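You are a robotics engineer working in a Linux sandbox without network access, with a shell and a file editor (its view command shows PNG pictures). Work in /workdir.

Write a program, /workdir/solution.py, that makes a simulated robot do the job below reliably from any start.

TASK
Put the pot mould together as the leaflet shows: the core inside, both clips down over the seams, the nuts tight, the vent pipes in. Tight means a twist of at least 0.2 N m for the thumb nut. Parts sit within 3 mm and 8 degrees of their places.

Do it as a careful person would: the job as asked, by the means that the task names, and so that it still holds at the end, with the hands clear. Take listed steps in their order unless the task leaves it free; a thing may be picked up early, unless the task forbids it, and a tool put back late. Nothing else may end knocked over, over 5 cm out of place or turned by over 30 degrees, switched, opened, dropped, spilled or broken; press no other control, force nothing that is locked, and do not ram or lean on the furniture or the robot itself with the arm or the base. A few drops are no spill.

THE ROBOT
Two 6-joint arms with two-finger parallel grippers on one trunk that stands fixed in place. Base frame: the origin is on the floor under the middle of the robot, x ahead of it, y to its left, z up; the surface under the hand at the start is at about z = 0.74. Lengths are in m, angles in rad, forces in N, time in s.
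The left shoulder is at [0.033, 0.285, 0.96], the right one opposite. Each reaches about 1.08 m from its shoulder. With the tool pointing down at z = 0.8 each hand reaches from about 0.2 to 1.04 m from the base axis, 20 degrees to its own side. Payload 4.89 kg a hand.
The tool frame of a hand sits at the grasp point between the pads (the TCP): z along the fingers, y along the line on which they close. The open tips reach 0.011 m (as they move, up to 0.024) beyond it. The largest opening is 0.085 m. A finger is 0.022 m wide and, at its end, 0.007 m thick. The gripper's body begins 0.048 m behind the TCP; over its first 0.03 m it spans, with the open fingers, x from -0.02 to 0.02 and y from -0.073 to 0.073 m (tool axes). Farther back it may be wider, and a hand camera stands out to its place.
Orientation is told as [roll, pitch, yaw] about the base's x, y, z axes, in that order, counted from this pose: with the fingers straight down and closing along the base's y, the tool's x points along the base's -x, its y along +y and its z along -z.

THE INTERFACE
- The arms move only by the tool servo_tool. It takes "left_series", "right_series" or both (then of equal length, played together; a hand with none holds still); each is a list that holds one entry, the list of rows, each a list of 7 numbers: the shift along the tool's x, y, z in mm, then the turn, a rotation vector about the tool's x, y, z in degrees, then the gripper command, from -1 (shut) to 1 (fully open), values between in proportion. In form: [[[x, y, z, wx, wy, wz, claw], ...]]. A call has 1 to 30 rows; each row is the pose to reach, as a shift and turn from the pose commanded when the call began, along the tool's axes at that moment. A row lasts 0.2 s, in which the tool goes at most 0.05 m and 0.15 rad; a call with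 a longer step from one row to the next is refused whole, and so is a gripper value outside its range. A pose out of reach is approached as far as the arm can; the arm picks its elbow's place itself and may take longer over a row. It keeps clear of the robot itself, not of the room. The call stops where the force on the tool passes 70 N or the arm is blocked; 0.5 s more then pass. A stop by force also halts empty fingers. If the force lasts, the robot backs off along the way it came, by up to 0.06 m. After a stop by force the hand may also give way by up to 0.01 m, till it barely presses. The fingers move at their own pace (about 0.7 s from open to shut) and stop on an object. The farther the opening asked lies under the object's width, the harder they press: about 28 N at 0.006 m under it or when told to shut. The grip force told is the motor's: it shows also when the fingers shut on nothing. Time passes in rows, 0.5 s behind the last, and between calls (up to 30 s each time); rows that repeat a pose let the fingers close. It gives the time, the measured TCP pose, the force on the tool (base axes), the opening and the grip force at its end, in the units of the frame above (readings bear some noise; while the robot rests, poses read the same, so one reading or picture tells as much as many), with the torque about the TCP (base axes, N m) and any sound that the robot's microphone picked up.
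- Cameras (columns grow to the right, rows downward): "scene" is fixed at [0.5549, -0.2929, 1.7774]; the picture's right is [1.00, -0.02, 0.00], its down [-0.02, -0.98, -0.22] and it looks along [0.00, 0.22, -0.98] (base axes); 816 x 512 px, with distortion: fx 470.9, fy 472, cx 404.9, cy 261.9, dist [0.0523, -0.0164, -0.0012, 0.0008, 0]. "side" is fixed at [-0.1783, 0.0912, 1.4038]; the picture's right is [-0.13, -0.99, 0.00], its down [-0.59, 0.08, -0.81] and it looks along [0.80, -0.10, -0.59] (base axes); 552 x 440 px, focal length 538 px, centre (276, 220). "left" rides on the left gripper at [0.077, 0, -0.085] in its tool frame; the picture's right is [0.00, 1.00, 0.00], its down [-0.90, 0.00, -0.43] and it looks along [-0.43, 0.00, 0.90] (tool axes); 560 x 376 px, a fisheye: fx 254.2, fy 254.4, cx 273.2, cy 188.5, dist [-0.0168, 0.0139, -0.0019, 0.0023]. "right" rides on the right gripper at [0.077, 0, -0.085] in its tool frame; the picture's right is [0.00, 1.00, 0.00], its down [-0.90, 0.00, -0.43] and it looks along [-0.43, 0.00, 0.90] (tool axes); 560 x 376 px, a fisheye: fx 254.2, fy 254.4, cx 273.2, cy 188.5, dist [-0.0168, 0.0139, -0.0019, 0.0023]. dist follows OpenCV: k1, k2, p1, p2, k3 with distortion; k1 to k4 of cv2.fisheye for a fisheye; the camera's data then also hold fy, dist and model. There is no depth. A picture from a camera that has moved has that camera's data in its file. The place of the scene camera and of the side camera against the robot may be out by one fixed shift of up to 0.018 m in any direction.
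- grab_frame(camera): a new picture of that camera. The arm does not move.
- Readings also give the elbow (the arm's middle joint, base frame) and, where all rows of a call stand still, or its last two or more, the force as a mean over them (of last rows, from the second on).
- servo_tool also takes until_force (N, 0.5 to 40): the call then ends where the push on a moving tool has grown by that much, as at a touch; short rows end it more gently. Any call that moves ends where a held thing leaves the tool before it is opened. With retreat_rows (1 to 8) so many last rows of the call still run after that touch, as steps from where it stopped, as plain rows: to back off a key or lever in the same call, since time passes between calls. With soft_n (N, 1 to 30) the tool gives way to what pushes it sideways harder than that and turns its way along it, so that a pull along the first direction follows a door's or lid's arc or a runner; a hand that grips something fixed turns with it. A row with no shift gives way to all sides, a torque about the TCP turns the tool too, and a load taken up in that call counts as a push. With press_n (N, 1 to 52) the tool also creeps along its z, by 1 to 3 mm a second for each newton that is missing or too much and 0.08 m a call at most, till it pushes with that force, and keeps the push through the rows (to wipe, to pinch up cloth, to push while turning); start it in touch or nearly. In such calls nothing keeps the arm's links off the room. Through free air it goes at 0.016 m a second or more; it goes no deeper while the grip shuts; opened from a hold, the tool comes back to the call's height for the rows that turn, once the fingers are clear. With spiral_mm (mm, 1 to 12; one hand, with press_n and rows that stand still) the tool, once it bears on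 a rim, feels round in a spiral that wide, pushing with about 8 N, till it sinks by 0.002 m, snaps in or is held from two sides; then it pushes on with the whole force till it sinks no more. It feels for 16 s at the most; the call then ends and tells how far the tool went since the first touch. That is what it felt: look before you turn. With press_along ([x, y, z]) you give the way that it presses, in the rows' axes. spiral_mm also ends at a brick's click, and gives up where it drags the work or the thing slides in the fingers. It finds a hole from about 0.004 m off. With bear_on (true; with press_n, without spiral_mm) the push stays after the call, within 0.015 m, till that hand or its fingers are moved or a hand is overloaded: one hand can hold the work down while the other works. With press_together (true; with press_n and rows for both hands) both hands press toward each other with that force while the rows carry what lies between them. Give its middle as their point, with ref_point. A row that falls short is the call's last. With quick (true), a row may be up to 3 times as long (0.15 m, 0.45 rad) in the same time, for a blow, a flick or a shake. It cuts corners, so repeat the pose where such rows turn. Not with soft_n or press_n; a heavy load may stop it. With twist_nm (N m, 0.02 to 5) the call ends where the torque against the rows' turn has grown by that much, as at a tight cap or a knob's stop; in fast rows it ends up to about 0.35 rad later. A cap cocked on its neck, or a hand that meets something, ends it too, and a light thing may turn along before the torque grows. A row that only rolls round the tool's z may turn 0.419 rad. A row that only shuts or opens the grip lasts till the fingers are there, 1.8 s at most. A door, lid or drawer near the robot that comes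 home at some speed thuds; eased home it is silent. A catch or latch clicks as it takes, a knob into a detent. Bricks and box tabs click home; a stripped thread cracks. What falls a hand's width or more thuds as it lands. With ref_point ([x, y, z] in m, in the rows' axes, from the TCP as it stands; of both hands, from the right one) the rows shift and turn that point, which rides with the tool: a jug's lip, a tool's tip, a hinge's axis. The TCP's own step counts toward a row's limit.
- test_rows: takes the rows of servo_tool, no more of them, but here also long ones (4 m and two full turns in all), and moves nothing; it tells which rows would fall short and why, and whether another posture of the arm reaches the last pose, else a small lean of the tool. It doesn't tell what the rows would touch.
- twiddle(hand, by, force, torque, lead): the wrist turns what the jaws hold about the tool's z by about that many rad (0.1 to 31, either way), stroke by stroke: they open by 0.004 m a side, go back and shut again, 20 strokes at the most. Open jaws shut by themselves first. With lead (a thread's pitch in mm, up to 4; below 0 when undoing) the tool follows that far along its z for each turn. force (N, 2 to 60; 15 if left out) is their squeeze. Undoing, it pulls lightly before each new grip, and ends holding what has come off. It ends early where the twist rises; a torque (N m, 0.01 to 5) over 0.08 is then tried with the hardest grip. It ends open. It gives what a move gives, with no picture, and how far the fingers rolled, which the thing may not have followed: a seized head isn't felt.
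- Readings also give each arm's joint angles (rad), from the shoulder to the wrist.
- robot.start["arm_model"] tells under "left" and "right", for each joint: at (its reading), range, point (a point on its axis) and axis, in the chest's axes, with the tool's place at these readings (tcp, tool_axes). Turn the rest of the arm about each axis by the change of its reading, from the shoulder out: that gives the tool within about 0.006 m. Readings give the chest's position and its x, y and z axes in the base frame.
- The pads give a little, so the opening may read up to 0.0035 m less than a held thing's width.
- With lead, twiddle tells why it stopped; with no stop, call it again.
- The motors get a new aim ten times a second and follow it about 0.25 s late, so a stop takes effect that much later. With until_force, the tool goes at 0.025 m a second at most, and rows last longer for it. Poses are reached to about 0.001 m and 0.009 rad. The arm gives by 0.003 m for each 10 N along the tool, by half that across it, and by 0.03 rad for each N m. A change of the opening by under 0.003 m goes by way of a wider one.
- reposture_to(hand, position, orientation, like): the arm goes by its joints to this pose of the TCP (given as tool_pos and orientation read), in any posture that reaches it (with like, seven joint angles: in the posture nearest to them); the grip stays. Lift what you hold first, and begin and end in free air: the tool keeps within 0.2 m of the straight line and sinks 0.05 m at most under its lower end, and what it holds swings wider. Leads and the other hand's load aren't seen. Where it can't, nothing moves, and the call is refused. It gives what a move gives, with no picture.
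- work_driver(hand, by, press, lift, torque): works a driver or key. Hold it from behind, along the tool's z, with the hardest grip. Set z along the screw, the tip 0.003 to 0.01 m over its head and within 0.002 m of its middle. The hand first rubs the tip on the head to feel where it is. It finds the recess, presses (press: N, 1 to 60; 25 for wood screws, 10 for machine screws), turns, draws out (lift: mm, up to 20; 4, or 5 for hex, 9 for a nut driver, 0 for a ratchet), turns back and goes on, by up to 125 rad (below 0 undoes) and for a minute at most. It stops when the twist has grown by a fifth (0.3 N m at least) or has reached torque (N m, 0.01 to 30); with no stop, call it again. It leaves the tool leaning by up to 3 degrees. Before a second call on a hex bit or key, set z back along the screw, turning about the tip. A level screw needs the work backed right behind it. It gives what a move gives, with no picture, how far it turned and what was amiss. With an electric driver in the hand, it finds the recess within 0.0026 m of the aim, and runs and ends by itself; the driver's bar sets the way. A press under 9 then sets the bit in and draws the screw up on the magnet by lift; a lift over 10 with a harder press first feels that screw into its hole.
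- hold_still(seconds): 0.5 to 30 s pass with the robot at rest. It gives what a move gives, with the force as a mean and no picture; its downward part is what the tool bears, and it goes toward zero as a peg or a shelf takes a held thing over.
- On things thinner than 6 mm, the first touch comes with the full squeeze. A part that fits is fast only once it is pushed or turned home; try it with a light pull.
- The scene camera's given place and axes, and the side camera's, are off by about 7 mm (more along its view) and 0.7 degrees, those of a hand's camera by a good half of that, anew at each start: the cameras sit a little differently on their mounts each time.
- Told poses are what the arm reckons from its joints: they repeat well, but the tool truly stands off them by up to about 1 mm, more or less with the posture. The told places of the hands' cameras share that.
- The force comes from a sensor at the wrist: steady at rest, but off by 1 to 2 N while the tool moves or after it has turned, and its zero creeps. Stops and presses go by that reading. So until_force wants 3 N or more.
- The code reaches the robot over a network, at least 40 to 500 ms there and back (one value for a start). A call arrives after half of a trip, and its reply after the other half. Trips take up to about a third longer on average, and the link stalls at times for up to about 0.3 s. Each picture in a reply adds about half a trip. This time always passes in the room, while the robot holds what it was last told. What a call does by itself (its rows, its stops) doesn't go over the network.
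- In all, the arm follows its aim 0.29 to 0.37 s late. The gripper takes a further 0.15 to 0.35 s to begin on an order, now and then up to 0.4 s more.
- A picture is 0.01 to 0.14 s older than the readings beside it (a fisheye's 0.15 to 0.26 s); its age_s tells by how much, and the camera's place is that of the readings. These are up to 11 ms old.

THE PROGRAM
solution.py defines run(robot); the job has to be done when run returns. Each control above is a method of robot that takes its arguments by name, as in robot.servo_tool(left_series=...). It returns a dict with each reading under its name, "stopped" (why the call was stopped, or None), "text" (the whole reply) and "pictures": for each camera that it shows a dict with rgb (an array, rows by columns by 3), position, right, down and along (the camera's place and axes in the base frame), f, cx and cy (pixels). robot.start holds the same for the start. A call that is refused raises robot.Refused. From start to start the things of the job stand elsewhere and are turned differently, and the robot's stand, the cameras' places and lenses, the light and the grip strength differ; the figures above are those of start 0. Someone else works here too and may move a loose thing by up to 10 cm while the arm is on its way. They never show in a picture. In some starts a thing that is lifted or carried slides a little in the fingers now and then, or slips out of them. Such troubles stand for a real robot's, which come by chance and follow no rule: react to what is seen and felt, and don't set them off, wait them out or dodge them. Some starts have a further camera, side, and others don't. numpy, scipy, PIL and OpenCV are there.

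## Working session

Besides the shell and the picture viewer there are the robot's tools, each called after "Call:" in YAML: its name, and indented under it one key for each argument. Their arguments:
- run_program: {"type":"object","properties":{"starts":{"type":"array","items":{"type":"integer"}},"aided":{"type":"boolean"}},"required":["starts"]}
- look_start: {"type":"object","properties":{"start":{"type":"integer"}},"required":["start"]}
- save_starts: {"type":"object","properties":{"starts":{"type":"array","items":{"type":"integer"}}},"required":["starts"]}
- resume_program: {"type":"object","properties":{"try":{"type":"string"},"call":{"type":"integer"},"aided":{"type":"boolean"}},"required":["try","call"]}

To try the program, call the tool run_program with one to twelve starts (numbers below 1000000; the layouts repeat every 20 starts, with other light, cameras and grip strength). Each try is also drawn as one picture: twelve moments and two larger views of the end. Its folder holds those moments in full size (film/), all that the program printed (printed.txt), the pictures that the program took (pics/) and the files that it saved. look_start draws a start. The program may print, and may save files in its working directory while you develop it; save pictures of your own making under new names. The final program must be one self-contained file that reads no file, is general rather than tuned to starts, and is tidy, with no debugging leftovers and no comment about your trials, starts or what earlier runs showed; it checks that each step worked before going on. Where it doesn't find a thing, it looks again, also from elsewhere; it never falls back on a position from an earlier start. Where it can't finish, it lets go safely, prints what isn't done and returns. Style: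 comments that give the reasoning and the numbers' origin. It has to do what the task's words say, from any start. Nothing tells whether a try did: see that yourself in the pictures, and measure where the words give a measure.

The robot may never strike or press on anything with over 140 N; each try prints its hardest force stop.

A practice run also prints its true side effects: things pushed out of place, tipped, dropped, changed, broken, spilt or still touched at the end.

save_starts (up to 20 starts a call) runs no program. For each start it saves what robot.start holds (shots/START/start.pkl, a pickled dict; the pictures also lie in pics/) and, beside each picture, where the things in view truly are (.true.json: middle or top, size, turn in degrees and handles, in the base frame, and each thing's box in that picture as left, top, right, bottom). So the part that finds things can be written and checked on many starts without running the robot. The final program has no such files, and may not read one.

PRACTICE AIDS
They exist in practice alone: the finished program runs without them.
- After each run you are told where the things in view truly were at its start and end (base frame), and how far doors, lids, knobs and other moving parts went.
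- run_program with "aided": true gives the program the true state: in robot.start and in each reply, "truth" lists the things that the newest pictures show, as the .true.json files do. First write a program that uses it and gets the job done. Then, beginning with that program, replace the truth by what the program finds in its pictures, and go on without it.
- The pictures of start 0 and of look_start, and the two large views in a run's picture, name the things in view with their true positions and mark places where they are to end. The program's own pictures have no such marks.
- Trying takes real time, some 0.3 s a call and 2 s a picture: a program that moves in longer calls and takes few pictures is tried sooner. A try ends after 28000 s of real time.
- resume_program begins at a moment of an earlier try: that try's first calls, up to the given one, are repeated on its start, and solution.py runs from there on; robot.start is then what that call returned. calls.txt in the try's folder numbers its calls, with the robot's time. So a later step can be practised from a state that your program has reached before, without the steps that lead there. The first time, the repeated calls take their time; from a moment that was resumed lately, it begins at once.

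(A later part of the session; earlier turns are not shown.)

```bash
cd /workdir && cat src/a_geom.py src/b_shape.py src/c_models.py
```

```text
"""Puts the pot mould together: core, two halves, two clips, plate, two nuts, two vent pipes.

Every part is modelled as a solid. It is found by its colour and outline, then measured by fitting
the model's edges to the hand camera's pictures: on the table, in the fingers and in its seat. The
last millimetres go by feel. A part that slips is looked for from all sides, stood up and taken again.

Lengths are in mm and angles in rad.
"""

import contextlib
import copy
import itertools
import math
import re

import cv2
import numpy as np
from scipy import ndimage
from scipy.optimize import least_squares
from scipy.spatial.distance import cdist
from scipy.spatial.transform import Rotation

# ---------------------------------------------------------------- poses (4 x 4, mm)

TABLE = 740.0  # height of the table top, from the task
X, Y, Z = np.eye(3)


def shift(x=0.0, y=0.0, z=0.0):
    pose = np.eye(4)
    pose[:3, 3] = x, y, z
    return pose


def turn(x=0.0, y=0.0, z=0.0):
    """The pose turned by this rotation vector."""
    pose = np.eye(4)
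    pose[:3, :3] = Rotation.from_rotvec([x, y, z]).as_matrix()
    return pose


def nudge(six):
    """Three shifts and a rotation vector as one pose."""
    return shift(*six[:3]) @ turn(*six[3:])


def at_height(pose, z):
    return shift(z=z - pose[2, 3]) @ pose


def aligning(vector, target):
    """The least turn that brings one direction onto another."""
    axis = np.cross(vector, target)
    angle = math.atan2(norm(axis), np.dot(vector, target))
    return turn(*angle * unit(axis if norm(axis) > 1e-6 else np.cross(vector, (0.6, 0.8, 0))))


def about(point, motion):
    """The motion, made about this point and not about the origin."""
    return shift(*point) @ motion @ shift(*np.negative(point))


def inv(pose):
    return np.linalg.inv(pose)


def carry(pose, points):
    return np.asarray(points, float) @ pose[:3, :3].T + pose[:3, 3]


def place_of(pose):
    return pose[:3, 3].copy()


def yaw_of(pose):
    return math.atan2(pose[1, 0], pose[0, 0])


def tilt_of(pose):
    return math.acos(np.clip(pose[2, 2], -1, 1))


def turn_of(pose):
    return Rotation.from_matrix(pose[:3, :3]).as_rotvec()


def close(pose, other, distance, angle):
    step = inv(other) @ pose
    return norm(place_of(step)) < distance and norm(turn_of(step)) < angle


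def wrap(angle):
    return (angle + math.pi) % math.tau - math.pi


def norm(vector):
    return float(np.linalg.norm(vector))


def unit(vectors):
    return vectors / np.maximum(np.linalg.norm(vectors, axis=-1, keepdims=True), 1e-9)


def ranked(pairs):
    """Pairs of a cost and an option, the cheapest first."""
    return sorted(pairs, key=lambda pair: pair[0])


# ---------------------------------------------------------------- shapes


def arc(radius, start=0.0, end=math.tau, at=(0.0, 0.0)):
    angles = np.linspace(start, end, max(4, int(abs(end - start) * 7)))
    return np.c_[np.cos(angles), np.sin(angles)] * radius + at


def ring(radius, at=(0.0, 0.0)):
    return arc(radius, at=at)[:-1]


def bore(radius, at=(0.0, 0.0)):
    """A hole: its outline runs clockwise, so that its wall faces inward."""
    return ring(radius, at)[::-1]


def is_solid(outline):
    return cv2.contourArea(np.float32(outline[:, :2]), True) > 0


def slab(half_x, half_y, corner):
    signs = ((1, 1), (-1, 1), (-1, -1), (1, -1))
    return np.vstack([arc(corner, k * math.pi / 2, (k + 1) * math.pi / 2,
                          (sx * (half_x - corner), sy * (half_y - corner)))
                      for k, (sx, sy) in enumerate(signs)])


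def along(a, b, spacing):
    """Evenly spread points on the line from a to b."""
    count = max(1, round(norm(b - a) / spacing))
    return a + np.outer((np.arange(count) + 0.5) / count, b - a)


def prism(outline, low, high):
    return (low, outline), (high, outline)


class Shape:
    """A solid made of walls, each a stack of (height, outline) from the bottom up.

    It tells which of its edges a camera sees, and what it hides.
    """

    CELL = 0.5  # mm, of the maps of its lower and upper surface

    def __init__(self, *walls, spacing=1.5):
        stacks = [np.array([np.c_[outline, np.full(len(outline), z)] for z, outline in wall]) for wall in walls]
        self.walls = [stack[k:k + 2] for stack in stacks for k in range(len(stack) - 1)]
        self.solids = [wall for wall in self.walls if is_solid(wall[0])]
        self.corners = np.vstack([rim for stack in stacks for rim in stack])
        self.low, self.high = self.corners.min(0), self.corners.max(0)
        self.middle = (self.low + self.high) / 2
        self.radius = np.linalg.norm(self.corners - self.middle, axis=1).max()
        self.edges = np.vstack([self._sample_edges(stack, spacing) for stack in stacks])
        self._map_surfaces()
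        self._sample_skin()

    @staticmethod
    def _sample_edges(stack, spacing):
        """Points on a wall's edges, each with its direction and the normals of its two faces."""
        rows = []
        faces = unit(np.cross(np.roll(stack, -1, 1)[:-1] - stack[:-1], np.diff(stack, axis=0)))
        cap = np.broadcast_to((0, 0, 1), faces[0].shape)
        for rim, below, above in zip(stack, (-cap, *faces), (*faces, cap)):
            closed = np.vstack([rim, rim[:1]])
            run = np.r_[0, np.cumsum(np.linalg.norm(np.diff(closed, axis=0), axis=1))]
            for s in np.arange(spacing / 2, run[-1], spacing):
                k = np.searchsorted(run, s) - 1
                way = unit(closed[k + 1] - closed[k])
                rows.append(np.r_[closed[k] + way * (s - run[k]), way, below[k], above[k]])
        for lower, upper, face in zip(stack, stack[1:], faces):
            for k, (a, b) in enumerate(zip(lower, upper)):
                rows += [np.r_[p, unit(b - a), face[k], face[k - 1]] for p in along(a, b, spacing)]
        return np.array(rows)

    def _map_surfaces(self):
        size = np.ceil((self.high - self.low)[:2] / self.CELL).astype(int) + 3
        self.under, self.over = np.full(size, np.inf), np.full(size, -np.inf)
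        for lower, upper in self.walls:
            for f in np.linspace(0, 1, 9):
                rim = lower + f * (upper - lower)
                cells = np.zeros(size, np.uint8)
                outline = ((rim[:, :2] - self.low[:2]) / self.CELL + 1)[:, ::-1]
                cv2.fillPoly(cells, [np.round(outline * 16).astype(np.int32)], 1, shift=4)
                if is_solid(lower):
                    inside = cv2.erode(cells, np.ones((3, 3), np.uint8)) > 0
                    self.under[inside] = np.minimum(self.under[inside], rim[0, 2])
                    self.over[inside] = np.maximum(self.over[inside], rim[0, 2])
                elif lower[0, 2] > 0:
                    self.over[cells > 0] = np.minimum(self.over[cells > 0], lower[0, 2])
                else:
                    self.under[cells > 0] = np.maximum(self.under[cells > 0], upper[0, 2])
        self.volume = np.maximum(self.over - self.under, 0).sum() * self.CELL ** 2

    def _sample_skin(self):
        """Points spread over its whole surface."""
        step = self.grain = max(1.5, self.radius / 16)
        grid = np.stack(np.meshgrid(*(np.arange(a + 0.7, b, step) for a, b in zip(self.low, self.high))), -1)
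        grid = grid.reshape(-1, 3)[self.holds(grid.reshape(-1, 3))]
        buried = np.all([self.holds(grid + way * step) for way in (*np.eye(3), *-np.eye(3))], 0)
        self.skin = grid[~buried]
        cells = np.argwhere(self.over > self.under)
        cells = cells[(cells % round(step / self.CELL) == 0).all(1)]
        self.outside = np.vstack([self.skin, self.edges[::3, :3]] + [
            np.c_[(cells - 1) * self.CELL + self.low[:2], level[tuple(cells.T)]] for level in (self.under, self.over)])

    def holds(self, points):
        """Which of these points lie inside."""
        cell = np.rint((points[..., :2] - self.low[:2]) / self.CELL + 1).astype(int)
        i = np.clip(cell[..., 0], 0, self.over.shape[0] - 1)
        j = np.clip(cell[..., 1], 0, self.over.shape[1] - 1)
        return (points[..., 2] > self.under[i, j] + 0.2) & (points[..., 2] < self.over[i, j] - 0.2)

    def hides(self, points, eye):
        """Which of these points it hides from the eye (both in its own frame)."""
        rays = unit(eye - points)
        with np.errstate(divide="ignore", invalid="ignore"):
            ends = np.stack([(self.low - points) / rays, (self.high - points) / rays])
        near = np.maximum(np.nanmax(ends.min(0), axis=1), 0.5)
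        far = np.minimum(np.nanmin(ends.max(0), axis=1), np.linalg.norm(eye - points, axis=1))
        hidden = near < far
        if hidden.any():
            depth = np.linspace(near[hidden], far[hidden], 80).T[..., None]
            hidden[hidden] = self.holds(points[hidden, None] + depth * rays[hidden, None]).any(1)
        return hidden

    def seen_edges(self, eye):
        """Points on creases and outlines that the eye sees, with their directions."""
        rays = eye - self.edges[:, :3]
        first = (rays * self.edges[:, 6:9]).sum(1) > 0
        second = (rays * self.edges[:, 9:12]).sum(1) > 0
        crease = (self.edges[:, 6:9] * self.edges[:, 9:12]).sum(1) < 0.85
        edges = self.edges[(first != second) | (first & crease)]
        edges = edges[~self.hides(edges[:, :3], eye)]
        return edges[:, :3], edges[:, 3:6]



def half_outline():
    side = np.vstack([[[72, 10]], arc(41, math.asin(10 / 41), math.acos(2.9 / 41)),
                      [[2.9, 49], [5.8, 59], [0, 59]]])
    return np.vstack([side, arc(34.3, math.pi / 2, -math.pi / 2), side[::-1] * (1, -1)])


def clip_outline(lead_in):
    jaw = np.array([[7.1 + lead_in, 3.3 + lead_in], [3.9 + lead_in, -7.4], [11, -7.4], [11, 7.4]])
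    return np.vstack([jaw, jaw[::-1] * (-1, 1)])


def plate_outline():
    reach = math.asin(13 / 41.8)
    side = np.vstack([arc(6, 0, math.pi / 2, (67, 7)), arc(41.8, reach, math.pi - reach),
                      arc(6, math.pi / 2, math.pi, (-67, 7))])
    return np.vstack([side, -side])


# Sizes in mm, measured by fitting these shapes to close-ups. Each part's origin is on its
# underside: the halves' on the pot's axis, the others' in their middle.
STUDS = ((60, 0), (-60, 0))
VENTS = ((0, 30), (0, -30))
BASE = Shape(prism(slab(85, 72, 8), 0, 14), prism(ring(33.9), 14, 18), ((18, ring(4.7)), (36, ring(4.3))),
             *((*prism(ring(3.9, at), 14, 80.7), (82.7, ring(3, at))) for at in STUDS), spacing=2)
CORE = Shape(((0, ring(27.1)), (35.2, ring(25.6)), (38, ring(23.9))), prism(bore(6.5), 0, 20))
HALF = Shape(prism(half_outline(), 0, 50), prism(bore(4.75, STUDS[0]), 0, 50))
CLIP = Shape(((0, clip_outline(1.5)), *prism(clip_outline(0), 3, 37), (40, clip_outline(1.5))), spacing=1)
PLATE = Shape(prism(plate_outline(), 0, 8), prism(ring(19), 8, 30), prism(bore(16.4), 20, 30),
              *(prism(bore(4.7, at), 0, 8) for at in STUDS), *(prism(bore(3.4, at), 0, 8) for at in VENTS))
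NUT = Shape(prism(ring(9), 0, 5.4), prism(ring(13), 5.4, 15), prism(bore(4.3), 0, 15), spacing=1)
PIPE = Shape(((0, ring(2.2)), (8, ring(3))), prism(ring(5.8), 8, 53), spacing=1)
RACK = Shape(prism(slab(50, 22, 6), 0, 20))
```

```bash
cd /workdir && cat src/d_view.py src/e_arm.py
```

```text
# ---------------------------------------------------------------- pictures


class View:
    """One picture with its camera. `told` is the camera's pose as the robot tells it."""

    def __init__(self, picture, mount=None):
        self.rgb = np.asarray(picture["rgb"])
        axes = np.array([picture["right"], picture["down"], picture["along"]], float).T
        self.told = shift(*np.array(picture["position"]) * 1000)
        self.told[:3, :3] = Rotation.from_matrix(axes).as_matrix()
        self.pose = self.told if mount is None else self.told @ mount
        self.focal = np.array([picture["f"], picture.get("fy", picture["f"])], float)
        self.centre = np.array([picture["cx"], picture["cy"]], float)
        self.fisheye = picture.get("model") == "fisheye"
        self.dist = np.array(picture.get("dist", np.zeros(5)), float)
        self.size = np.array(self.rgb.shape[1::-1])
        self.smooth = cv2.GaussianBlur(self.rgb.astype(np.float32), (0, 0), 0.6)
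        self.screens = []  # (shape, pose) of what is known to stand in the way
        self._tones = None

    def tones(self):
        """Hue (degrees), saturation and brightness, with the pale table taken as white."""
        if self._tones is None:
            high, low = self.smooth.max(2), self.smooth.min(2)
            pale = (low > 0.62 * high) & (high > 110)
            white = np.median(self.smooth[pale], 0) if pale.any() else 200
            self._tones = cv2.split(cv2.cvtColor(np.float32(self.smooth / white), cv2.COLOR_RGB2HSV))
        return self._tones

    def lens(self, points):
        """Pixels of points given in the camera's frame."""
        k = self.dist
        if self.fisheye:
            r = np.maximum(np.hypot(points[..., 0], points[..., 1]), 1e-9)
            a = np.arctan2(r, points[..., 2])
            s = a * a
            flat = points[..., :2] * (a * (1 + s * (k[0] + s * (k[1] + s * (k[2] + s * k[3])))) / r)[..., None]
        else:
            flat = np.clip(points[..., :2] / np.maximum(points[..., 2:], 1.0), -1.3, 1.3)
            x, y = flat[..., 0], flat[..., 1]
            s = x * x + y * y
            flat = flat * (1 + s * (k[0] + s * (k[1] + s * k[4])))[..., None] + np.stack(
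                [2 * k[2] * x * y + k[3] * (s + 2 * x * x), k[2] * (s + 2 * y * y) + 2 * k[3] * x * y], -1)
        return flat * self.focal + self.centre

    def pixels(self, points):
        return self.lens(carry(inv(self.pose), points))

    def ground(self, pixels, height):
        """Where the rays through these pixels meet a level plane."""
        camera = np.array([[self.focal[0], 0, self.centre[0]], [0, self.focal[1], self.centre[1]], [0, 0, 1]])
        undo = cv2.fisheye.undistortPoints if self.fisheye else cv2.undistortPoints
        flat = undo(np.asarray(pixels, float).reshape(-1, 1, 2), camera, self.dist)[:, 0]
        rays = np.c_[flat, np.ones(len(flat))] @ self.pose[:3, :3].T
        eye = place_of(self.pose)
        return eye + rays * ((height - eye[2]) / np.minimum(rays[:, 2], -1e-3))[:, None]

    def inside(self, pixels, margin=3):
        good = ((pixels > margin) & (pixels < self.size - 1 - margin)).all(-1)
        if self.fisheye:  # its round field ends about 1.08 rad from the axis
            good &= np.linalg.norm((pixels - self.centre) / self.focal, axis=-1) < 1.05
        return good

    def sample(self, image, pixels):
        flat = pixels.reshape(-1, pixels.shape[-2], 2).astype(np.float32)
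        values = cv2.remap(image, flat, None, cv2.INTER_CUBIC, borderMode=cv2.BORDER_REPLICATE)
        return values.reshape(pixels.shape[:-1] + image.shape[2:])

    def open_to(self, points, others=()):
        """Which of these points are in the picture and not behind something known."""
        good = self.inside(self.pixels(points))
        for shape, pose in (*self.screens, *others):
            back = inv(pose)
            good[good] = ~shape.hides(carry(back, points[good]), carry(back, place_of(self.pose)))
        return good


class Trace:
    """The edges of one shape as one picture shows them near a guessed pose."""

    def __init__(self, view, shape, pose, others, reach):
        self.view = view
        points, ways = shape.seen_edges(carry(inv(pose), place_of(view.pose)))
        at = view.pixels(carry(pose, points))
        tangent = view.pixels(carry(pose, points + ways)) - at
        scale = view.focal[0] / np.linalg.norm(carry(pose, points) - place_of(view.pose), axis=1)
        # An edge that points at the camera has no direction in the picture.
        keep = view.open_to(carry(pose, points), others) & (np.linalg.norm(tangent, axis=1) > 0.3 * scale)
        self.points, at, tangent = points[keep], at[keep], unit(tangent[keep])
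        self.normal = tangent[:, ::-1] * (1, -1)
        self.target, self.weight = at, np.zeros(len(at))
        if len(at):
            self._search(at, tangent, reach)

    def _search(self, at, tangent, reach):
        """Takes for each point the strongest change of colour across its edge, nearer ones first."""
        steps = np.arange(-reach - 1, reach + 1.01, 0.25)
        line = at[:, None] + steps[:, None] * self.normal[:, None]
        profile = sum(self.view.sample(self.view.smooth, line + s * tangent[:, None]) for s in (-1, 0, 1)) / 3
        slope = np.linalg.norm(profile[:, 4:] - profile[:, :-4], axis=2)
        steps = steps[2:-2]
        mid = slope[:, 1:-1]
        peaks = (mid >= slope[:, :-2]) & (mid > slope[:, 2:])
        merit = peaks * np.minimum(mid, 25 + 0.2 * mid) * np.exp(-(steps[1:-1] / reach) ** 2)
        k, rows = merit.argmax(1) + 1, np.arange(len(at))
        a, b, c = slope[rows, k - 1], slope[rows, k], slope[rows, k + 1]
        offset = steps[k] + 0.125 * (a - c) / np.minimum(a - 2 * b + c, -1e-6)
        # Grain alone gives slopes of up to about 4 grey levels a pixel.
        self.weight = np.clip((b - 4) / 14, 0, 1) * (merit.max(1) > 0)
        self.target = at + np.where(self.weight > 0, offset, 0)[:, None] * self.normal

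    def misses(self, camera, pose):
        """Pixels by which each edge point misses its match."""
        return ((self.view.lens(carry(inv(camera) @ pose, self.points)) - self.target) * self.normal).sum(1)


def fit(stage, spread, reaches=(5, 3, 2, 1.5, 1.5)):
    """Moves shapes (and cameras) till their edges lie on those in the pictures.

    stage(x) lists (view, camera pose, [(shape, pose), ...]) for the unknowns x, which start at
    zero and are expected within `spread`. Returns x, each shape's share of matched edges and
    the number of edge points that were in view.
    """
    spread = np.asarray(spread, float)
    x = np.zeros(len(spread))
    for reach in reaches:
        traces = []
        for view, camera, things in stage(x):
            view.pose = camera
            traces += [Trace(view, shape, pose, things[:k] + things[k + 1:], reach)
                       for k, (shape, pose) in enumerate(things)]
        strength = np.concatenate([trace.weight for trace in traces])

        def misses(at):
            pairs = [(camera, pose) for _, camera, things in stage(at) for _, pose in things]
            return np.concatenate([trace.misses(*pair) for trace, pair in zip(traces, pairs)])

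        miss = misses(x)
        slopes = np.stack([(misses(x + step) - miss) / 1e-3 for step in np.diag(spread * 1e-3)], 1)
        change = np.zeros(len(x))
        for width in (reach, reach / 2, reach / 3, reach / 3):
            # Neighbouring points share their errors, so each counts as one of 0.7 px.
            weight = strength / (1 + ((miss + slopes @ change) / width) ** 2) ** 2 / 0.7 ** 2
            change = -np.linalg.solve(slopes.T @ (slopes * weight[:, None]) + np.eye(len(x)),
                                      slopes.T @ (miss * weight) + x / spread)
        x = x + change * spread
    matched = (np.abs(misses(x)) < 0.8) * np.minimum(2 * strength, 1)
    return x, float(matched.mean()) if len(matched) else 0.0, len(matched)


# ---------------------------------------------------------------- arms

DOWN = turn(y=math.pi)  # the tool with its fingers straight down and no yaw
WRIST = 2.85  # the last joint turns 3.05 rad either way; the rest is margin
SPAN = 795  # mm from the shoulder to the wrist; the two long links measure 817, the rest is margin


class Trouble(Exception):
    """A step did not work; it may be tried again."""


def upright(x, y, z, yaw):
    return shift(x, y, z) @ turn(z=yaw) @ DOWN


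def claw_for(width):
    return float(np.clip(width / 42.5 - 1, -1, 1))


def tip_reach(width):
    """How far the tips stand beyond the TCP: they swing on 57 mm links, from 24 mm to 11 mm."""
    return math.sqrt(57 ** 2 - (width / 2 - 5.5) ** 2) - 33


def finger_boxes(width):
    """The fingers as boxes (low corner, high corner) in the tool's frame, from the tips up."""
    tip, gap = tip_reach(width), width / 2
    boxes = [((-11, gap, tip - 14), (11, gap + 8, tip)),
             ((-11, gap, tip - 38), (11, gap + 15, tip - 14)),
             ((-19, max(gap - 4, 4), -78), (19, 52 + gap / 2, tip - 38))]
    return np.vstack([boxes, [((low[0], -high[1], low[2]), (high[0], -low[1], high[2])) for low, high in boxes]])


def hand_boxes(width):
    return np.vstack([finger_boxes(width), [((-20, -40, -78), (20, 40, -48)),  # palm
                                            ((-42, -42, -260), (42, 42, -75)),  # body
                                            ((40, -16, -112), (95, 16, -68)),  # camera
                                            ((-68, -18, -135), (-40, 18, -90))]])  # plug at the back


def points_in(boxes, count=2):
    """So many points along each side of the boxes: with two, their corners."""
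    steps = np.indices((count,) * 3).reshape(3, -1).T / (count - 1)
    return (boxes[:, :1] + steps * (boxes[:, 1:] - boxes[:, :1])).reshape(-1, 3)


def room_for(tool, width, points):
    """How far the hand stays from these points as it comes along its fingers; below zero it hits them."""
    near = (points - tool[:3, 3]) @ tool[:3, :3]
    x, y, z = near[(np.abs(near[:, 0]) < 110) & (np.abs(near[:, 1]) < 90) & (near[:, 2] < 35)].T
    low, high = hand_boxes(width).transpose(1, 2, 0)[..., None]
    return np.max([low[0] - x, x - high[0], low[1] - y, y - high[1], z - high[2]], 0).min(initial=10)


class Box:
    """A box as a screen in front of a camera."""

    def __init__(self, low, high):
        self.low, self.high = low, high

    def hides(self, points, eye):
        with np.errstate(divide="ignore", invalid="ignore"):
            ends = np.stack([self.low - points, self.high - points]) / (eye - points)
        return np.maximum(np.nanmax(ends.min(0), axis=1), 0) < np.minimum(np.nanmin(ends.max(0), axis=1), 1)


class Arm:
    def __init__(self, robot, name):
        self.robot, self.name = robot, name
        self.side = 1 if name == "left" else -1
        self.reply = robot.start
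        self.aim = self.pose()  # the commanded pose, from which rows count
        self.claw = 1.0
        self.lens_on_tool = inv(self.aim) @ View(robot.start["pictures"][name]).told
        self.mount = np.eye(4)  # the camera's true pose, from its told one
        self.off_centre = 0.0  # where along the tool's y the fingers were last seen to meet
        self.shoulder = np.add(robot.start["arm_model"][name]["point"][0], robot.start["chest position"]) * 1000
        self.root = self.shoulder[:2]

    def read(self, what):
        return np.array(self.reply[f"{self.name}_{what}"], float)

    def pose(self):
        pose = shift(*self.read("tool_pos") * 1000)
        pose[:3, :3] = Rotation.from_euler("xyz", self.read("orientation")).as_matrix()
        return pose @ DOWN

    def width(self):
        return float(self.read("gripper_width")) * 1000

    def heading(self, place):
        """The yaw at which the wrist is in the middle of its range; it sits 133 mm beside the arm."""
        x, y = place[:2] - self.root
        return math.atan2(y, x) + self.side * math.asin(min(1, 133 / math.hypot(x, y)))

    def angles(self, pose):
        """A pose's lean (about the level axes, as yawed) and its yaw within the wrist's range."""
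        turned = pose @ DOWN
        z, w = Rotation.from_matrix(turned[:3, :3]).as_quat()[2:]
        heading = self.heading(place_of(pose))
        yaw = heading + wrap(2 * math.atan2(z, w) - heading)
        return np.r_[turn_of(turn(z=-yaw) @ turned)[:2], yaw]

    def level(self, pose, height):
        """The hand pointing straight down over this pose, at this height at least."""
        return upright(*pose[:2, 3], max(pose[2, 3], height), self.angles(pose)[2])

    def wrist(self, pose):
        return self.angles(pose)[2] - self.heading(place_of(pose))

    def housings(self, pose):
        """The middles of the wrist's three joint housings, by the arm's model; their radius is 60 mm."""
        last = carry(pose, (0, 0, -242))
        heading = self.heading(last)
        leftward = np.array([-math.sin(heading), math.cos(heading), 0])
        middle = last + 100 * unit(np.cross(leftward, pose[:3, 2]))
        return np.array([last, middle, middle + 127 * self.side * leftward])

    def overreach(self, pose):
        return max(0, norm(self.housings(pose)[2] - self.shoulder) - SPAN)

    def drawn_in(self, pose):
        """The pose, brought as much nearer to the shoulder as the arm needs. From full stretch it could not rise."""
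        return shift(*1.15 * self.overreach(pose) * unit(self.root - pose[:2, 3])) @ pose

    def line(self, start, end, step):
        """Poses from one to the other, never turning through the wrist's end stop."""
        a, b = (np.r_[place_of(pose), self.angles(pose)] for pose in (start, end))
        count = int(max(norm((b - a)[:3]) / step, (norm((b - a)[3:5]) + abs((b - a)[5])) / 0.14)) + 1
        return [shift(*p[:3]) @ turn(z=p[5]) @ turn(*p[3:5]) @ DOWN for p in np.linspace(a, b, count + 1)[1:]]

    def series(self, poses):
        """The poses as rows. Past half a turn a rotation vector grows on, where it would flip."""
        rows, last = [], np.zeros(3)
        for step in inv(self.aim) @ np.array(poses):
            last = min((turn_of(step), turn_of(step) - math.tau * unit(turn_of(step))), key=lambda v: norm(v - last))
            rows.append([*map(float, place_of(step)), *map(float, np.degrees(last)), self.claw])
        return {f"{self.name}_series": [rows]}

    def reaches(self, *targets):
        poses = [self.aim]
        for target in map(self.drawn_in, targets):
            line = self.line(poses[-1], target, 200)
            poses += line[::-(len(line) // 4 + 1)][::-1]
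        try:
            return "every row is in reach" in self.robot.test_rows(**self.series(poses[1:]))["text"]
        except self.robot.Refused:
            return False

    def play(self, poses, **options):
        """Runs through these poses. Returns why it stopped, if it did."""
        while poses:
            count = next((k for k, pose in enumerate(poses[:30]) if not close(pose, self.aim, math.inf, 3)), 30)
            batch, poses = poses[:count], poses[count:]
            self.reply = self.robot.servo_tool(**self.series(batch), **options)
            lag = inv(batch[-1]) @ self.pose()
            slack = 4 if poses else 1  # in mid-way the arm has not settled when a call returns
            if self.reply["stopped"] or not close(lag, np.eye(4), 2.5 * slack, 0.02 * slack):
                self.aim = self.pose()
                if "left the tool" in (self.reply["stopped"] or ""):
                    raise Trouble("the part slipped out of the fingers")
                return self.reply["stopped"] or "it fell short"
            # Joints stick by a fraction of a millimetre either way, so one reading tells only a
            # little about where the commanded pose is.
            self.aim = batch[-1] @ nudge((0 if poses else 0.3) * np.r_[place_of(lag), turn_of(lag)])
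        return None

    def go(self, *targets, step=35, halts=True):
        """Through free air, by way of these poses. Halting at each keeps it from cutting corners."""
        targets = [self.drawn_in(target) for target in targets]
        for _ in range(3):
            poses = [self.aim]
            for target in targets:
                if not close(target, poses[-1], 0.05, 1e-3):
                    upward = bool(target[2, 3] > poses[-1][2, 3] + 5)
                    poses += self.line(poses[-1], target, step) + [target] * (halts or upward)
            why = self.play(poses[1:] + [targets[-1]] * (not halts or len(poses) == 1))
            if not why:
                return
            if self.reply["stopped"] or norm(place_of(self.aim) - place_of(targets[-1])) > 10:
                break
            targets = targets[-1:]
        raise Trouble(f"the {self.name} hand did not arrive: {why}")

    def touch(self, target, force):
        """Goes gently toward a pose; True if it met something on the way."""
        return bool(self.play(self.line(self.aim, target, 5) + [target], until_force=force))

    def press(self, force, **options):
        """Pushes straight down and eases off again: each newton has taken the commanded pose 0.42 mm deeper."""
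        down = [float(v) for v in -self.aim[2, :3]]
        self.play([self.aim] * 3, press_n=force, press_along=down, **options)
        self.aim = shift(z=-0.42 * max(0, self.read("force")[2])) @ self.pose()
        self.play([self.pose()] * 2)

    def grip(self, width):
        self.claw = claw_for(width)
        self.play([self.aim])

    def look(self):
        view = View(self.robot.grab_frame(camera=self.name)["pictures"][self.name], self.mount)
        view.tool, view.opening = view.told @ inv(self.lens_on_tool), self.width()
        view.screens = [(Box(low - (1, 0, 1), high + (1, 0, 1)), view.tool)
                        for low, high in finger_boxes(self.width())]
        return view
```

```bash
cd /workdir && cat src/f_find.py src/f_fall.py
```

```text
# ---------------------------------------------------------------- the parts


class Kind:
    """One kind of thing, with what is needed to find, hold and fit it.

    hue: its range of hues in degrees (None: black). vivid: saturations at which to cut it out.
    alike: the turns that leave it as it was, but for those of a round part about its axis.
    grip: the tool in its frame. width: what the fingers then span.
    seat: its place in the base's frame; a half turn gives the other one.
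    entry: the height of its foot over the table at which it meets its pin, stud, seam or hole.
    pinches: other places to hold it by when it has fallen, as (middle, line of closing, width).
    downs: its directions that may point down when it is set on the table other than upright.
    """

    def __init__(self, name, shape, hue, vivid, *, is_round=False, alike=(), count=1,
                 grip=None, width=0, seat=None, entry=0, pinches=(), downs=()):
        self.name, self.shape, self.hue, self.vivid = name, shape, hue, vivid
        self.is_round, self.alike, self.count = is_round, (turn(), *alike), count
        self.grip, self.width, self.seat, self.entry = grip, width, seat, entry
        self.pinches, self.downs = pinches, downs

    def masks(self, view):
        """The pixels that have its colour, cut more and more strictly."""
        hue, vivid, bright = view.tones()
        if self.hue is None:  # the other parts' shady sides are as dark, but keep their colour
            return [(bright < level) & (vivid < 0.6) for level in (0.5, 0.35)]
        tinted = ((hue - self.hue[0]) % 360 < (self.hue[1] - self.hue[0]) % 360) & (bright > 0.08)
        masks = [tinted & (vivid > level) for level in self.vivid]
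        if self.shape is NUT:  # brass mirrors the lamp, and is then paler, greener and brighter than the table round it
            small = cv2.resize(np.uint8(np.clip(bright * 160, 0, 255)), None, fx=0.25, fy=0.25)
            excess = bright - np.maximum(cv2.resize(cv2.medianBlur(small, 31), tuple(view.size)) / 160, 0.9)
            masks[0] |= (excess > 0.12) | (excess > np.maximum(0.1 - 0.7 * vivid, -0.08)) & (hue > 48) & (hue < 130)
        return masks

    def same(self, pose, other, distance, angle):
        """Whether these two poses of it differ by less than so many mm and rad."""
        steps = [inv(other) @ pose @ alike for alike in self.alike]
        return any(norm(carry(step, self.shape.middle) - self.shape.middle) < distance
                   and (tilt_of(step) if self.is_round else norm(turn_of(step))) < angle for step in steps)

    def spins(self, count):
        return [turn(z=math.tau * k / count) for k in range(count if self.is_round else 1)]


# The grips keep the finger tips off the table and off whatever stands next to the seat. A half is
# held by its lug, right over the stud, so that pressing it down does not turn it in the fingers.
STEPS = (
    Kind("core", CORE, (325, 5), (0.3,), is_round=True,
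         grip=upright(0, 0, 30, 0), width=52.5, seat=shift(z=18), entry=36,
         pinches=(((0, 0, 19), Y, 52.5), ((0, 0, 19), Z, 38)), downs=((1, 0, 0.04), (-1, 0, 0.04), Z)),
    Kind("half", HALF, (135, 195), (0.2,), alike=(shift(z=50) @ turn(x=math.pi),), count=2,
         grip=upright(58, 0, 38, 0), width=20, seat=shift(0.3, 0, 14), entry=82.7,
         pinches=[*(((58, 0, z), Y, 20) for z in (10, 25, 40)), ((58, 0, 25), Z, 50),
                  *(((37.6 * math.cos(a), 37.6 * math.sin(a), z), (math.cos(a), math.sin(a), 0), 7.5)
                    for a in (-1, -0.7, 0.7, 1) for z in (8, 42))],
         downs=(-X, (49, 66, 0), (49, -66, 0))),
    Kind("clip", CLIP, (3, 29), (0.3, 0.45), alike=(shift(z=40) @ turn(y=math.pi),), count=2,
         grip=upright(0, 0, 32, math.pi / 2), width=21.5, seat=shift(0, 56.7, 14), entry=64,
         pinches=[*(((0, 0, z), way, width) for z in (10, 20, 30) for way, width in ((X, 21.5), (Y, 14.8))),
                  ((0, 0, 20), Z, 40)],
         downs=(X, -X, Y, -Y)),
    # The plate has no side to lie on; let go while it leans on its rim, it drops onto its underside.
    Kind("plate", PLATE, (208, 250), (0.25,), alike=(turn(z=math.pi),),
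         grip=upright(0, 0, 34, 0), width=36, seat=shift(z=64), entry=82.7,
         pinches=[*(((0, 0, 22), (math.cos(a), math.sin(a), 0), 36) for a in np.arange(4) * math.pi / 4),
                  *(((x, 0, 4), way, width) for x in (-60, 60) for way, width in ((Y, 26), (Z, 8))),
                  *(((0, y, 4), Z, 8) for y in (-33, 33))],
         downs=[Z, *((x * lean, y * lean, -1) for x, y in ((1, 0), (-1, 0), (0, 1), (0, -1)) for lean in (0.8, 2.7))]),
    Kind("nut", NUT, (26, 90), (0.3, 0.5), is_round=True, count=2,
         grip=upright(0, 0, 26.5, 0), width=26, seat=shift(*STUDS[0], 72), entry=82.7,
         pinches=[*(((0, 0, z), Y, 26) for z in (5.5, 8, 12)), ((0, 0, 7.5), Z, 15)], downs=(X, -X, Z)),
    Kind("pipe", PIPE, None, (), is_round=True, count=2,
         grip=upright(0, 0, 57, 0), width=12, seat=shift(*VENTS[0], 64), entry=72,
         pinches=[*(((0, 0, z), Y, 11.6) for z in (18, 32, 45)), ((0, 0, 26.5), Z, 53)], downs=(X, -X)),
)
PIPE_RACK = Kind("rack", RACK, (27, 68), (0.12, 0.17, 0.24, 0.33))
RACK_HOLES = (shift(28, 0, 12), shift(-28, 0, 12))


class Thing:
    """A thing where it was seen. guesses: the poses that would explain the sight, best first."""

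    def __init__(self, kind, guesses, score=1.0):
        self.kind, self.guesses, self.pose, self.score = kind, guesses, guesses[0], score
        self.studied = False  # whether it was seen from all sides, so that it need not stand upright

    def middle(self):
        return carry(self.pose, self.kind.shape.middle)

    def body(self):
        return self.kind.shape, self.pose


class Hold:
    """How a part sits in the fingers. The camera rides with them, so its edges keep their pixels unless it slides."""

    def __init__(self, view, part, width):
        self.part, self.width = part, width
        self.first = self.pose = inv(view.tool) @ part.pose
        # How far it can slide before it leaves the pads, which are 36 mm long.
        self.slack = np.clip(tip_reach(width) - carry(self.pose, part.kind.shape.corners)[:, 2].min(), 20, 36)
        trace = Trace(view, *part.body(), (), 2)
        clear = np.flatnonzero(trace.weight > 0.3)
        clear = clear[::len(clear) // 500 + 1]
        self.points, self.normal = carry(self.first, trace.points[clear]), trace.normal[clear]
        self.offset = (trace.target - view.pixels(carry(part.pose, trace.points)))[clear]
        self.sharpest = self._sharpness(view, [np.eye(4)])[0]

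    def _sharpness(self, view, slides):
        """For each slide, how clearly the picture has edges where the part's would then be."""
        at = np.array([view.pixels(carry(view.tool @ slide, self.points)) for slide in slides]) + self.offset
        tones = np.array([view.sample(view.smooth, at + step * self.normal) for step in (-2, -1, -0.5, 0.5, 1, 2)])
        before, on, after = np.linalg.norm(tones[1::2] - tones[::2], axis=-1)
        return (np.maximum(on - np.maximum(before, after), 0) / (on + 6)).mean(1)

    def follow(self, view):
        """A part slides downward, or turns between the pads about 5 mm from their tips. False if no slide fits."""
        pivot, down = (0, 0, tip_reach(self.width) - 5), -view.tool[2, :3]
        slides = np.array([shift(*down * drop) @ about(pivot, turn(y=angle))
                           for drop in np.arange(-2, self.slack - 4, 0.3) for angle in np.arange(-0.2, 0.2, 0.006)])
        sharpness = self._sharpness(view, slides) / self.sharpest
        # Edges behind the part can mimic a slide, so having stayed put counts a quarter more.
        moved = np.linalg.norm((slides @ self.first - self.pose)[:, :3, 3], axis=1)
        best = np.argmax(sharpness * (1 + 0.25 * np.exp(-(moved / 1.5) ** 2)))
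        print("   in hand", place_of(slides[best] @ self.first) - place_of(self.first), round(math.degrees(turn_of(slides[best])[1]), 1), round(sharpness[best], 2))  #dev
        if sharpness[best] > 0.45:
            self.pose = slides[best] @ self.first
        return sharpness[best] > 0.35


# ---------------------------------------------------------------- finding things


def silhouette(view, shape, pose, corner, zoom, size):
    """The shape as the camera sees it, in a square window of the picture."""
    mask = np.zeros((size, size), np.uint8)
    for wall in shape.solids:
        lower, upper = np.int32((view.pixels(carry(pose, wall)) - corner) * zoom * 16)
        for face in (lower, upper, *np.stack([lower, upper, np.roll(upper, 1, 0), np.roll(lower, 1, 0)], 1)):
            cv2.fillPoly(mask, [face], 1, shift=4)
    return mask


def centre_of(mask):
    moments = cv2.moments(np.uint8(mask), True)
    return np.array([moments["m10"], moments["m01"]]) / max(moments["m00"], 1)


def explain(view, kind, outline):
    """The standing thing that would show as this patch of the picture, scored by how well they overlap."""
    shape, size = kind.shape, 128
    middle, radius = cv2.minEnclosingCircle(outline)
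    x, y, height = view.ground(middle, TABLE + shape.middle[2])[0]
    expected = shape.radius * view.focal[0] / norm((x, y, height) - place_of(view.pose))
    if not 0.5 * expected < radius < 1.4 * expected:
        return None
    zoom = 40 / max(expected, radius)
    corner = np.array(middle) - size / 2 / zoom
    window = np.array([[zoom, 0, -corner[0] * zoom], [0, zoom, -corner[1] * zoom]])
    solid = cv2.drawContours(np.zeros(view.rgb.shape[:2], np.uint8), [outline], 0, 255, -1)
    patch = np.uint8(cv2.warpAffine(solid, window, (size, size)) > 127)
    # A loose part has bare table round it; a knot in the floor or a piece of a drawing has not.
    rim = cv2.dilate(patch, np.ones((25, 25))) > cv2.dilate(patch, np.ones((15, 15)))
    _, vivid, bright = (cv2.warpAffine(tone, window, (size, size))[rim] for tone in view.tones())
    if np.mean((vivid < 0.3) & (bright > 0.4)) < 0.4:
        return None
    tries = []
    for yaw in np.arange(0, math.tau, math.tau if kind.is_round else math.pi / 12):
        pose = shift(x, y, TABLE) @ turn(z=yaw) @ shift(*-shape.middle[:2])
        drawn = silhouette(view, shape, pose, corner, zoom, size)
        centres = np.array([centre_of(drawn), centre_of(patch)])
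        drawn = np.roll(drawn, np.int32(np.round(centres[1] - centres[0]))[::-1], (0, 1))
        start, end = view.ground(centres / zoom + corner, height)
        tries.append(((drawn & patch).sum() / (drawn | patch).sum(), shift(*end - start) @ pose))
        if patch.sum() < 0.25 * drawn.sum():
            return None
    peaks = [this for k, this in enumerate(tries) if tries[k - 1][0] <= this[0] >= tries[(k + 1) % len(tries)][0]]
    peaks.sort(key=lambda peak: -peak[0])
    return Thing(kind, [pose for _, pose in peaks[:4]], peaks[0][0])


def sightings(view, kind, near, within):
    """The standing things of this kind that the picture shows within so many mm of a place, best first."""
    found = []
    for mask in kind.masks(view):
        for outline in cv2.findContours(np.uint8(mask), cv2.RETR_LIST, cv2.CHAIN_APPROX_NONE)[0]:
            middle = outline[:, 0].mean(0)
            if (cv2.contourArea(outline, True) < -8 and view.inside(middle, 8)
                    and norm((view.ground(middle, TABLE + 20)[0] - near)[:2]) < within):
                found.append(explain(view, kind, outline))
    things = []
    for thing in sorted((thing for thing in found if thing and thing.score > 0.45), key=lambda t: -t.score):
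        if all(norm(thing.middle() - other.middle()) > 12 for other in things):
            things.append(thing)
    return things


def colour_share(views, kind, pose, others=()):
    """Of the surface that the cameras should see of a part there, the share that has its colour."""
    skin, hits = kind.shape.skin, []
    for view in views:
        eye = carry(inv(pose), place_of(view.pose))
        points = carry(pose, skin[~kind.shape.hides(skin + 4 * unit(eye - skin), eye)])
        columns, rows = np.int32(np.round(view.pixels(points[view.open_to(points, others)]))).T
        hits += list(kind.masks(view)[0][rows, columns])
    return float(np.mean(hits)) if len(hits) > 10 else 0.0


def flat(pose, x):
    """The pose moved over the table: two shifts and a turn about the upright through it."""
    return shift(x[0], x[1]) @ about(place_of(pose), turn(z=x[2])) @ pose


def locate(view, bodies, spread, reaches=(8, 5, 3, 2, 1.5, 1.5)):
    """Slides these bodies over the table as one till they match the picture.

    Returns the first one's pose, the share of edges matched and the number of edge points in view.
    """
    first, camera = bodies[0][1], view.pose
    back = inv(first)
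    x, match, count = fit(lambda x: [(view, camera, [(shape, flat(first, x) @ back @ pose) for shape, pose in bodies])],
                          spread, reaches)
    return flat(first, x), match, count


def base_sightings(view):
    """Likely poses of the base, each with a score. It mirrors the room, so only its outline tells it."""
    cell = 2.5
    xs, ys = np.arange(200, 1000, cell), np.arange(-500, 500, cell)
    pixels = view.pixels(np.stack(np.broadcast_arrays(xs[None], ys[:, None], TABLE + 14), -1))
    top = view.sample(view.smooth, pixels).mean(2)
    slope = (cv2.Sobel(top, -1, 1, 0) + 1j * cv2.Sobel(top, -1, 0, 1)) / 8 * view.inside(pixels)
    # Squaring the slope makes an edge count the same whichever of its sides is the darker.
    edges = ndimage.gaussian_filter(slope ** 2 / (np.abs(slope) ** 2 + 3 ** 2), 0.8)
    # The upper rims of the slab and of its round boss.
    rims = BASE.edges[(BASE.edges[:, 11] == 1) & (BASE.edges[:, 2] < 20)]
    yaws, scores = np.arange(0, math.pi, 0.06), []
    for yaw in yaws:
        at = np.int32(np.round(carry(turn(z=yaw), rims[:, :3])[:, :2] / cell)) + 46
        kernel = np.zeros((93, 93), complex)
        np.add.at(kernel, (at[:, 1], at[:, 0]), ((rims[:, 6] + 1j * rims[:, 7]) * np.exp(1j * yaw)) ** 2)
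        scores.append(sum(cv2.filter2D(np.float32(part(edges)), -1, np.float32(part(kernel)))
                          for part in (np.real, np.imag)) / len(rims))
    best, which, found = np.max(scores, 0), np.argmax(scores, 0), []
    for _ in range(3):
        row, column = np.unravel_index(best.argmax(), best.shape)
        found.append((float(best.max()), shift(xs[column], ys[row], TABLE) @ turn(z=yaws[which[row, column]])))
        cv2.circle(best, (int(column), int(row)), 20, 0, -1)
    return found


# ---------------------------------------------------------------- finding what has fallen


class Votes:
    """What several pictures say for and against a part of one kind filling each point in space.

    This needs no guess of how the part lies or of what it lies on.
    """

    def __init__(self, kind, views, bodies):
        self.kind, self.views, self.bodies = kind, [copy.copy(view) for view in views], bodies
        self.sheets = [self._sheet(view) for view in views]
        for view in self.views:
            view.screens = view.screens + bodies

    def _sheet(self, view):
        """Each pixel's vote, and how far the camera sees there before something known is in the way."""
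        eye, mask = place_of(view.pose), self.kind.masks(view)[0]
        depth, unsure = np.full(mask.shape, np.inf, np.float32), np.zeros(mask.shape, np.uint8)
        for shape, pose in self.bodies:
            points = carry(pose, shape.outside)
            points = points[view.inside(view.pixels(points), 0)]
            if len(points):
                layer, distances = np.full_like(depth, np.inf), np.linalg.norm(points - eye, axis=1)
                np.minimum.at(layer, tuple(np.int32(np.round(view.pixels(points))).T[::-1]), distances)
                layer = ndimage.minimum_filter(layer, int(shape.grain * view.focal[0] / distances.min()) + 2)
                depth = np.minimum(depth, layer)
                unsure |= np.isfinite(layer) & mask & (shape is self.kind.shape)
        for box in finger_boxes(view.opening):
            corners = view.pixels(carry(view.tool, points_in(box[None])))
            cv2.fillConvexPoly(unsure, cv2.convexHull(np.int32(corners)), 1)
        # A patch too large for the part is the floor or the like, and may hide it.
        _, patches, sizes, _ = cv2.connectedComponentsWithStats(np.uint8(mask & (unsure == 0)))
        widest = 3.5 * self.kind.shape.radius * view.focal[0] / (eye[2] - TABLE - 80)
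        unsure |= mask & (sizes[:, 2:4].max(1) > widest)[patches]
        return np.where(unsure | ~view.inside(np.indices(view.size).T), 0, np.where(mask, 1, -1.5)), depth

    def count(self, near, within, cell):
        """A grid of points up to 140 mm over the table, and the votes for each."""
        axes = [np.arange(c - within, c + within, cell) for c in near[:2]]
        heights = np.arange(max(near[2] - within, TABLE - 2.5 * cell), min(near[2] + within, TABLE + 140), cell)
        grid = np.stack(np.meshgrid(*axes, heights, indexing="ij"), -1)
        votes = np.zeros(grid.shape[:3])
        for view, (vote, depth) in zip(self.views, self.sheets):
            at = tuple(np.moveaxis(np.clip(np.round(view.pixels(grid)), 0, view.size - 1).astype(int), -1, 0)[::-1])
            votes += vote[at] * (np.linalg.norm(grid - place_of(view.pose), axis=-1) < depth[at] + 4)
        free = (votes > -4) & (grid[..., 2] > TABLE)
        for shape, pose in self.bodies:
            free[free] = ~shape.holds(carry(inv(pose), grid[free]))
        return grid, np.where(free, votes, -4)

    def peaks(self, near, within):
        """Places where the pictures agree on a good share of the part's volume, best first."""
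        shape, found = self.kind.shape, []
        cell, sigma = max(4, shape.radius / 8), 0.45 * shape.radius
        grid, votes = self.count(near, within, cell)
        agreed = np.clip((votes - 1) / (len(self.views) - 1), 0, 1)
        share = ndimage.gaussian_filter(agreed, sigma / cell, mode="constant") * (2.5 * sigma) ** 3 / shape.volume
        merit = (share > 0.1) * (np.minimum(share, 0.6) + 0.1 * share)
        merit *= np.exp(-np.linalg.norm(grid[..., :2] - near[:2], axis=-1) / 400)
        while merit.max() > 0 and len(found) < 7:
            found.append(grid.reshape(-1, 3)[merit.argmax()])
            print("   peak", found[-1], round(share.ravel()[merit.argmax()], 2))  #dev
            merit[np.linalg.norm(grid[..., :2] - found[-1][:2], axis=-1) < shape.radius + 10] = 0
        return found

    def poses(self, near):
        """Tumbles the shape about a place till it fills the points with the most votes."""
        shape, dice = self.kind.shape, np.random.default_rng(0)
        cell = max(1.2, shape.radius / 24)
        grid, votes = self.count(near, 1.6 * shape.radius + 10, cell)
        points = dice.permutation(shape.skin)[:150] - shape.middle
        turns, places = Rotation.random(2000, random_state=0), np.tile(near, (2000, 1))
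        for keep, step in ((800, 0.3), (300, 0.2), (100, 0.1), (60, 0.05)):
            field = ndimage.gaussian_filter(votes, 6 * step)

            def merit(turns, places):
                at = (turns.as_matrix() @ points.T + (places - grid[0, 0, 0])[..., None]) / cell
                return ndimage.map_coordinates(field, at.transpose(1, 0, 2), order=1, cval=-4).mean(1)

            best = merit(turns, places)
            for _ in range(25):
                steps = dice.normal(size=(2, len(best), 3)) * step * dice.random((2, len(best), 1))
                new = merit(Rotation.from_rotvec(steps[0]) * turns, places + steps[1] * shape.radius)
                steps *= (new > best)[:, None]
                turns, places = Rotation.from_rotvec(steps[0]) * turns, places + steps[1] * shape.radius
                best = np.maximum(new, best)
            order = np.argsort(-best)[:keep]
            turns, places = turns[order], places[order]
        poses = []
        for spin, place in zip(turns.as_rotvec(), places):
            # Outlines hardly tell one end of a part from the other, so each find counts both ways round.
            for flip in (turn(), turn(x=math.pi), turn(y=math.pi), turn(z=math.pi)):
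                pose = shift(*place) @ turn(*spin) @ shift(*-shape.middle) @ about(np.median(shape.skin, 0), flip)
                if len(poses) < 10 and not any(self.kind.same(pose, other, 6, 0.35) for other in poses):
                    poses.append(pose)
        return poses

    def part(self, near, guesses=()):
        """The part at this place, by whichever pose's edges fit all the pictures best; None if none does."""
        kind, shape, fits = self.kind, self.kind.shape, []
        for guess in (*guesses, *self.poses(near)):
            def stage(x):
                return [(view, view.pose, [(shape, guess @ about(shape.middle, nudge(x)))]) for view in self.views]

            x, match, count = fit(stage, (4, 4, 4, 0.15, 0.15, 1e-4 if kind.is_round else 0.15), (5, 4, 3, 2, 1.5, 1.5))
            pose = guess @ about(shape.middle, nudge(x))
            # The table would hide a sunken end just as well as the part's own body hides a raised one.
            sunk = TABLE - carry(pose, shape.corners)[:, 2].min()
            share = colour_share(self.views, kind, pose) * (sunk < 6)
            fits.append((match * share * count ** 0.25, min(match, share), pose))
        fits.sort(key=lambda entry: -entry[0])  #dev
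        print("   lies", [(round(a, 2), round(m, 2), round(math.degrees(tilt_of(p)))) for a, m, p in fits[:3]], carry(fits[0][2], shape.middle))  #dev
        _, score, pose = max(fits, key=lambda entry: entry[0])
        # Drawings and reflections match up to 0.4 of the edges, a real part over 0.55.
        if score < 0.48 or any(other is shape and kind.same(pose, at, 10, 4) for other, at in self.bodies):
            return None
        # Of the poses that look alike, the most upright one; of a round part's, the one with a level y.
        pose = min((pose @ alike for alike in kind.alike), key=tilt_of)
        if kind.is_round:
            pose = pose @ turn(z=math.atan2(pose[2, 1], pose[2, 0]))
        if tilt_of(pose) < 0.1 and pose[2, 3] < TABLE + 3:
            pose = at_height(pose @ about(shape.middle, aligning(Z, pose[2, :3])), TABLE)
        part = Thing(kind, [pose], score)
        part.studied = True
        return part
```

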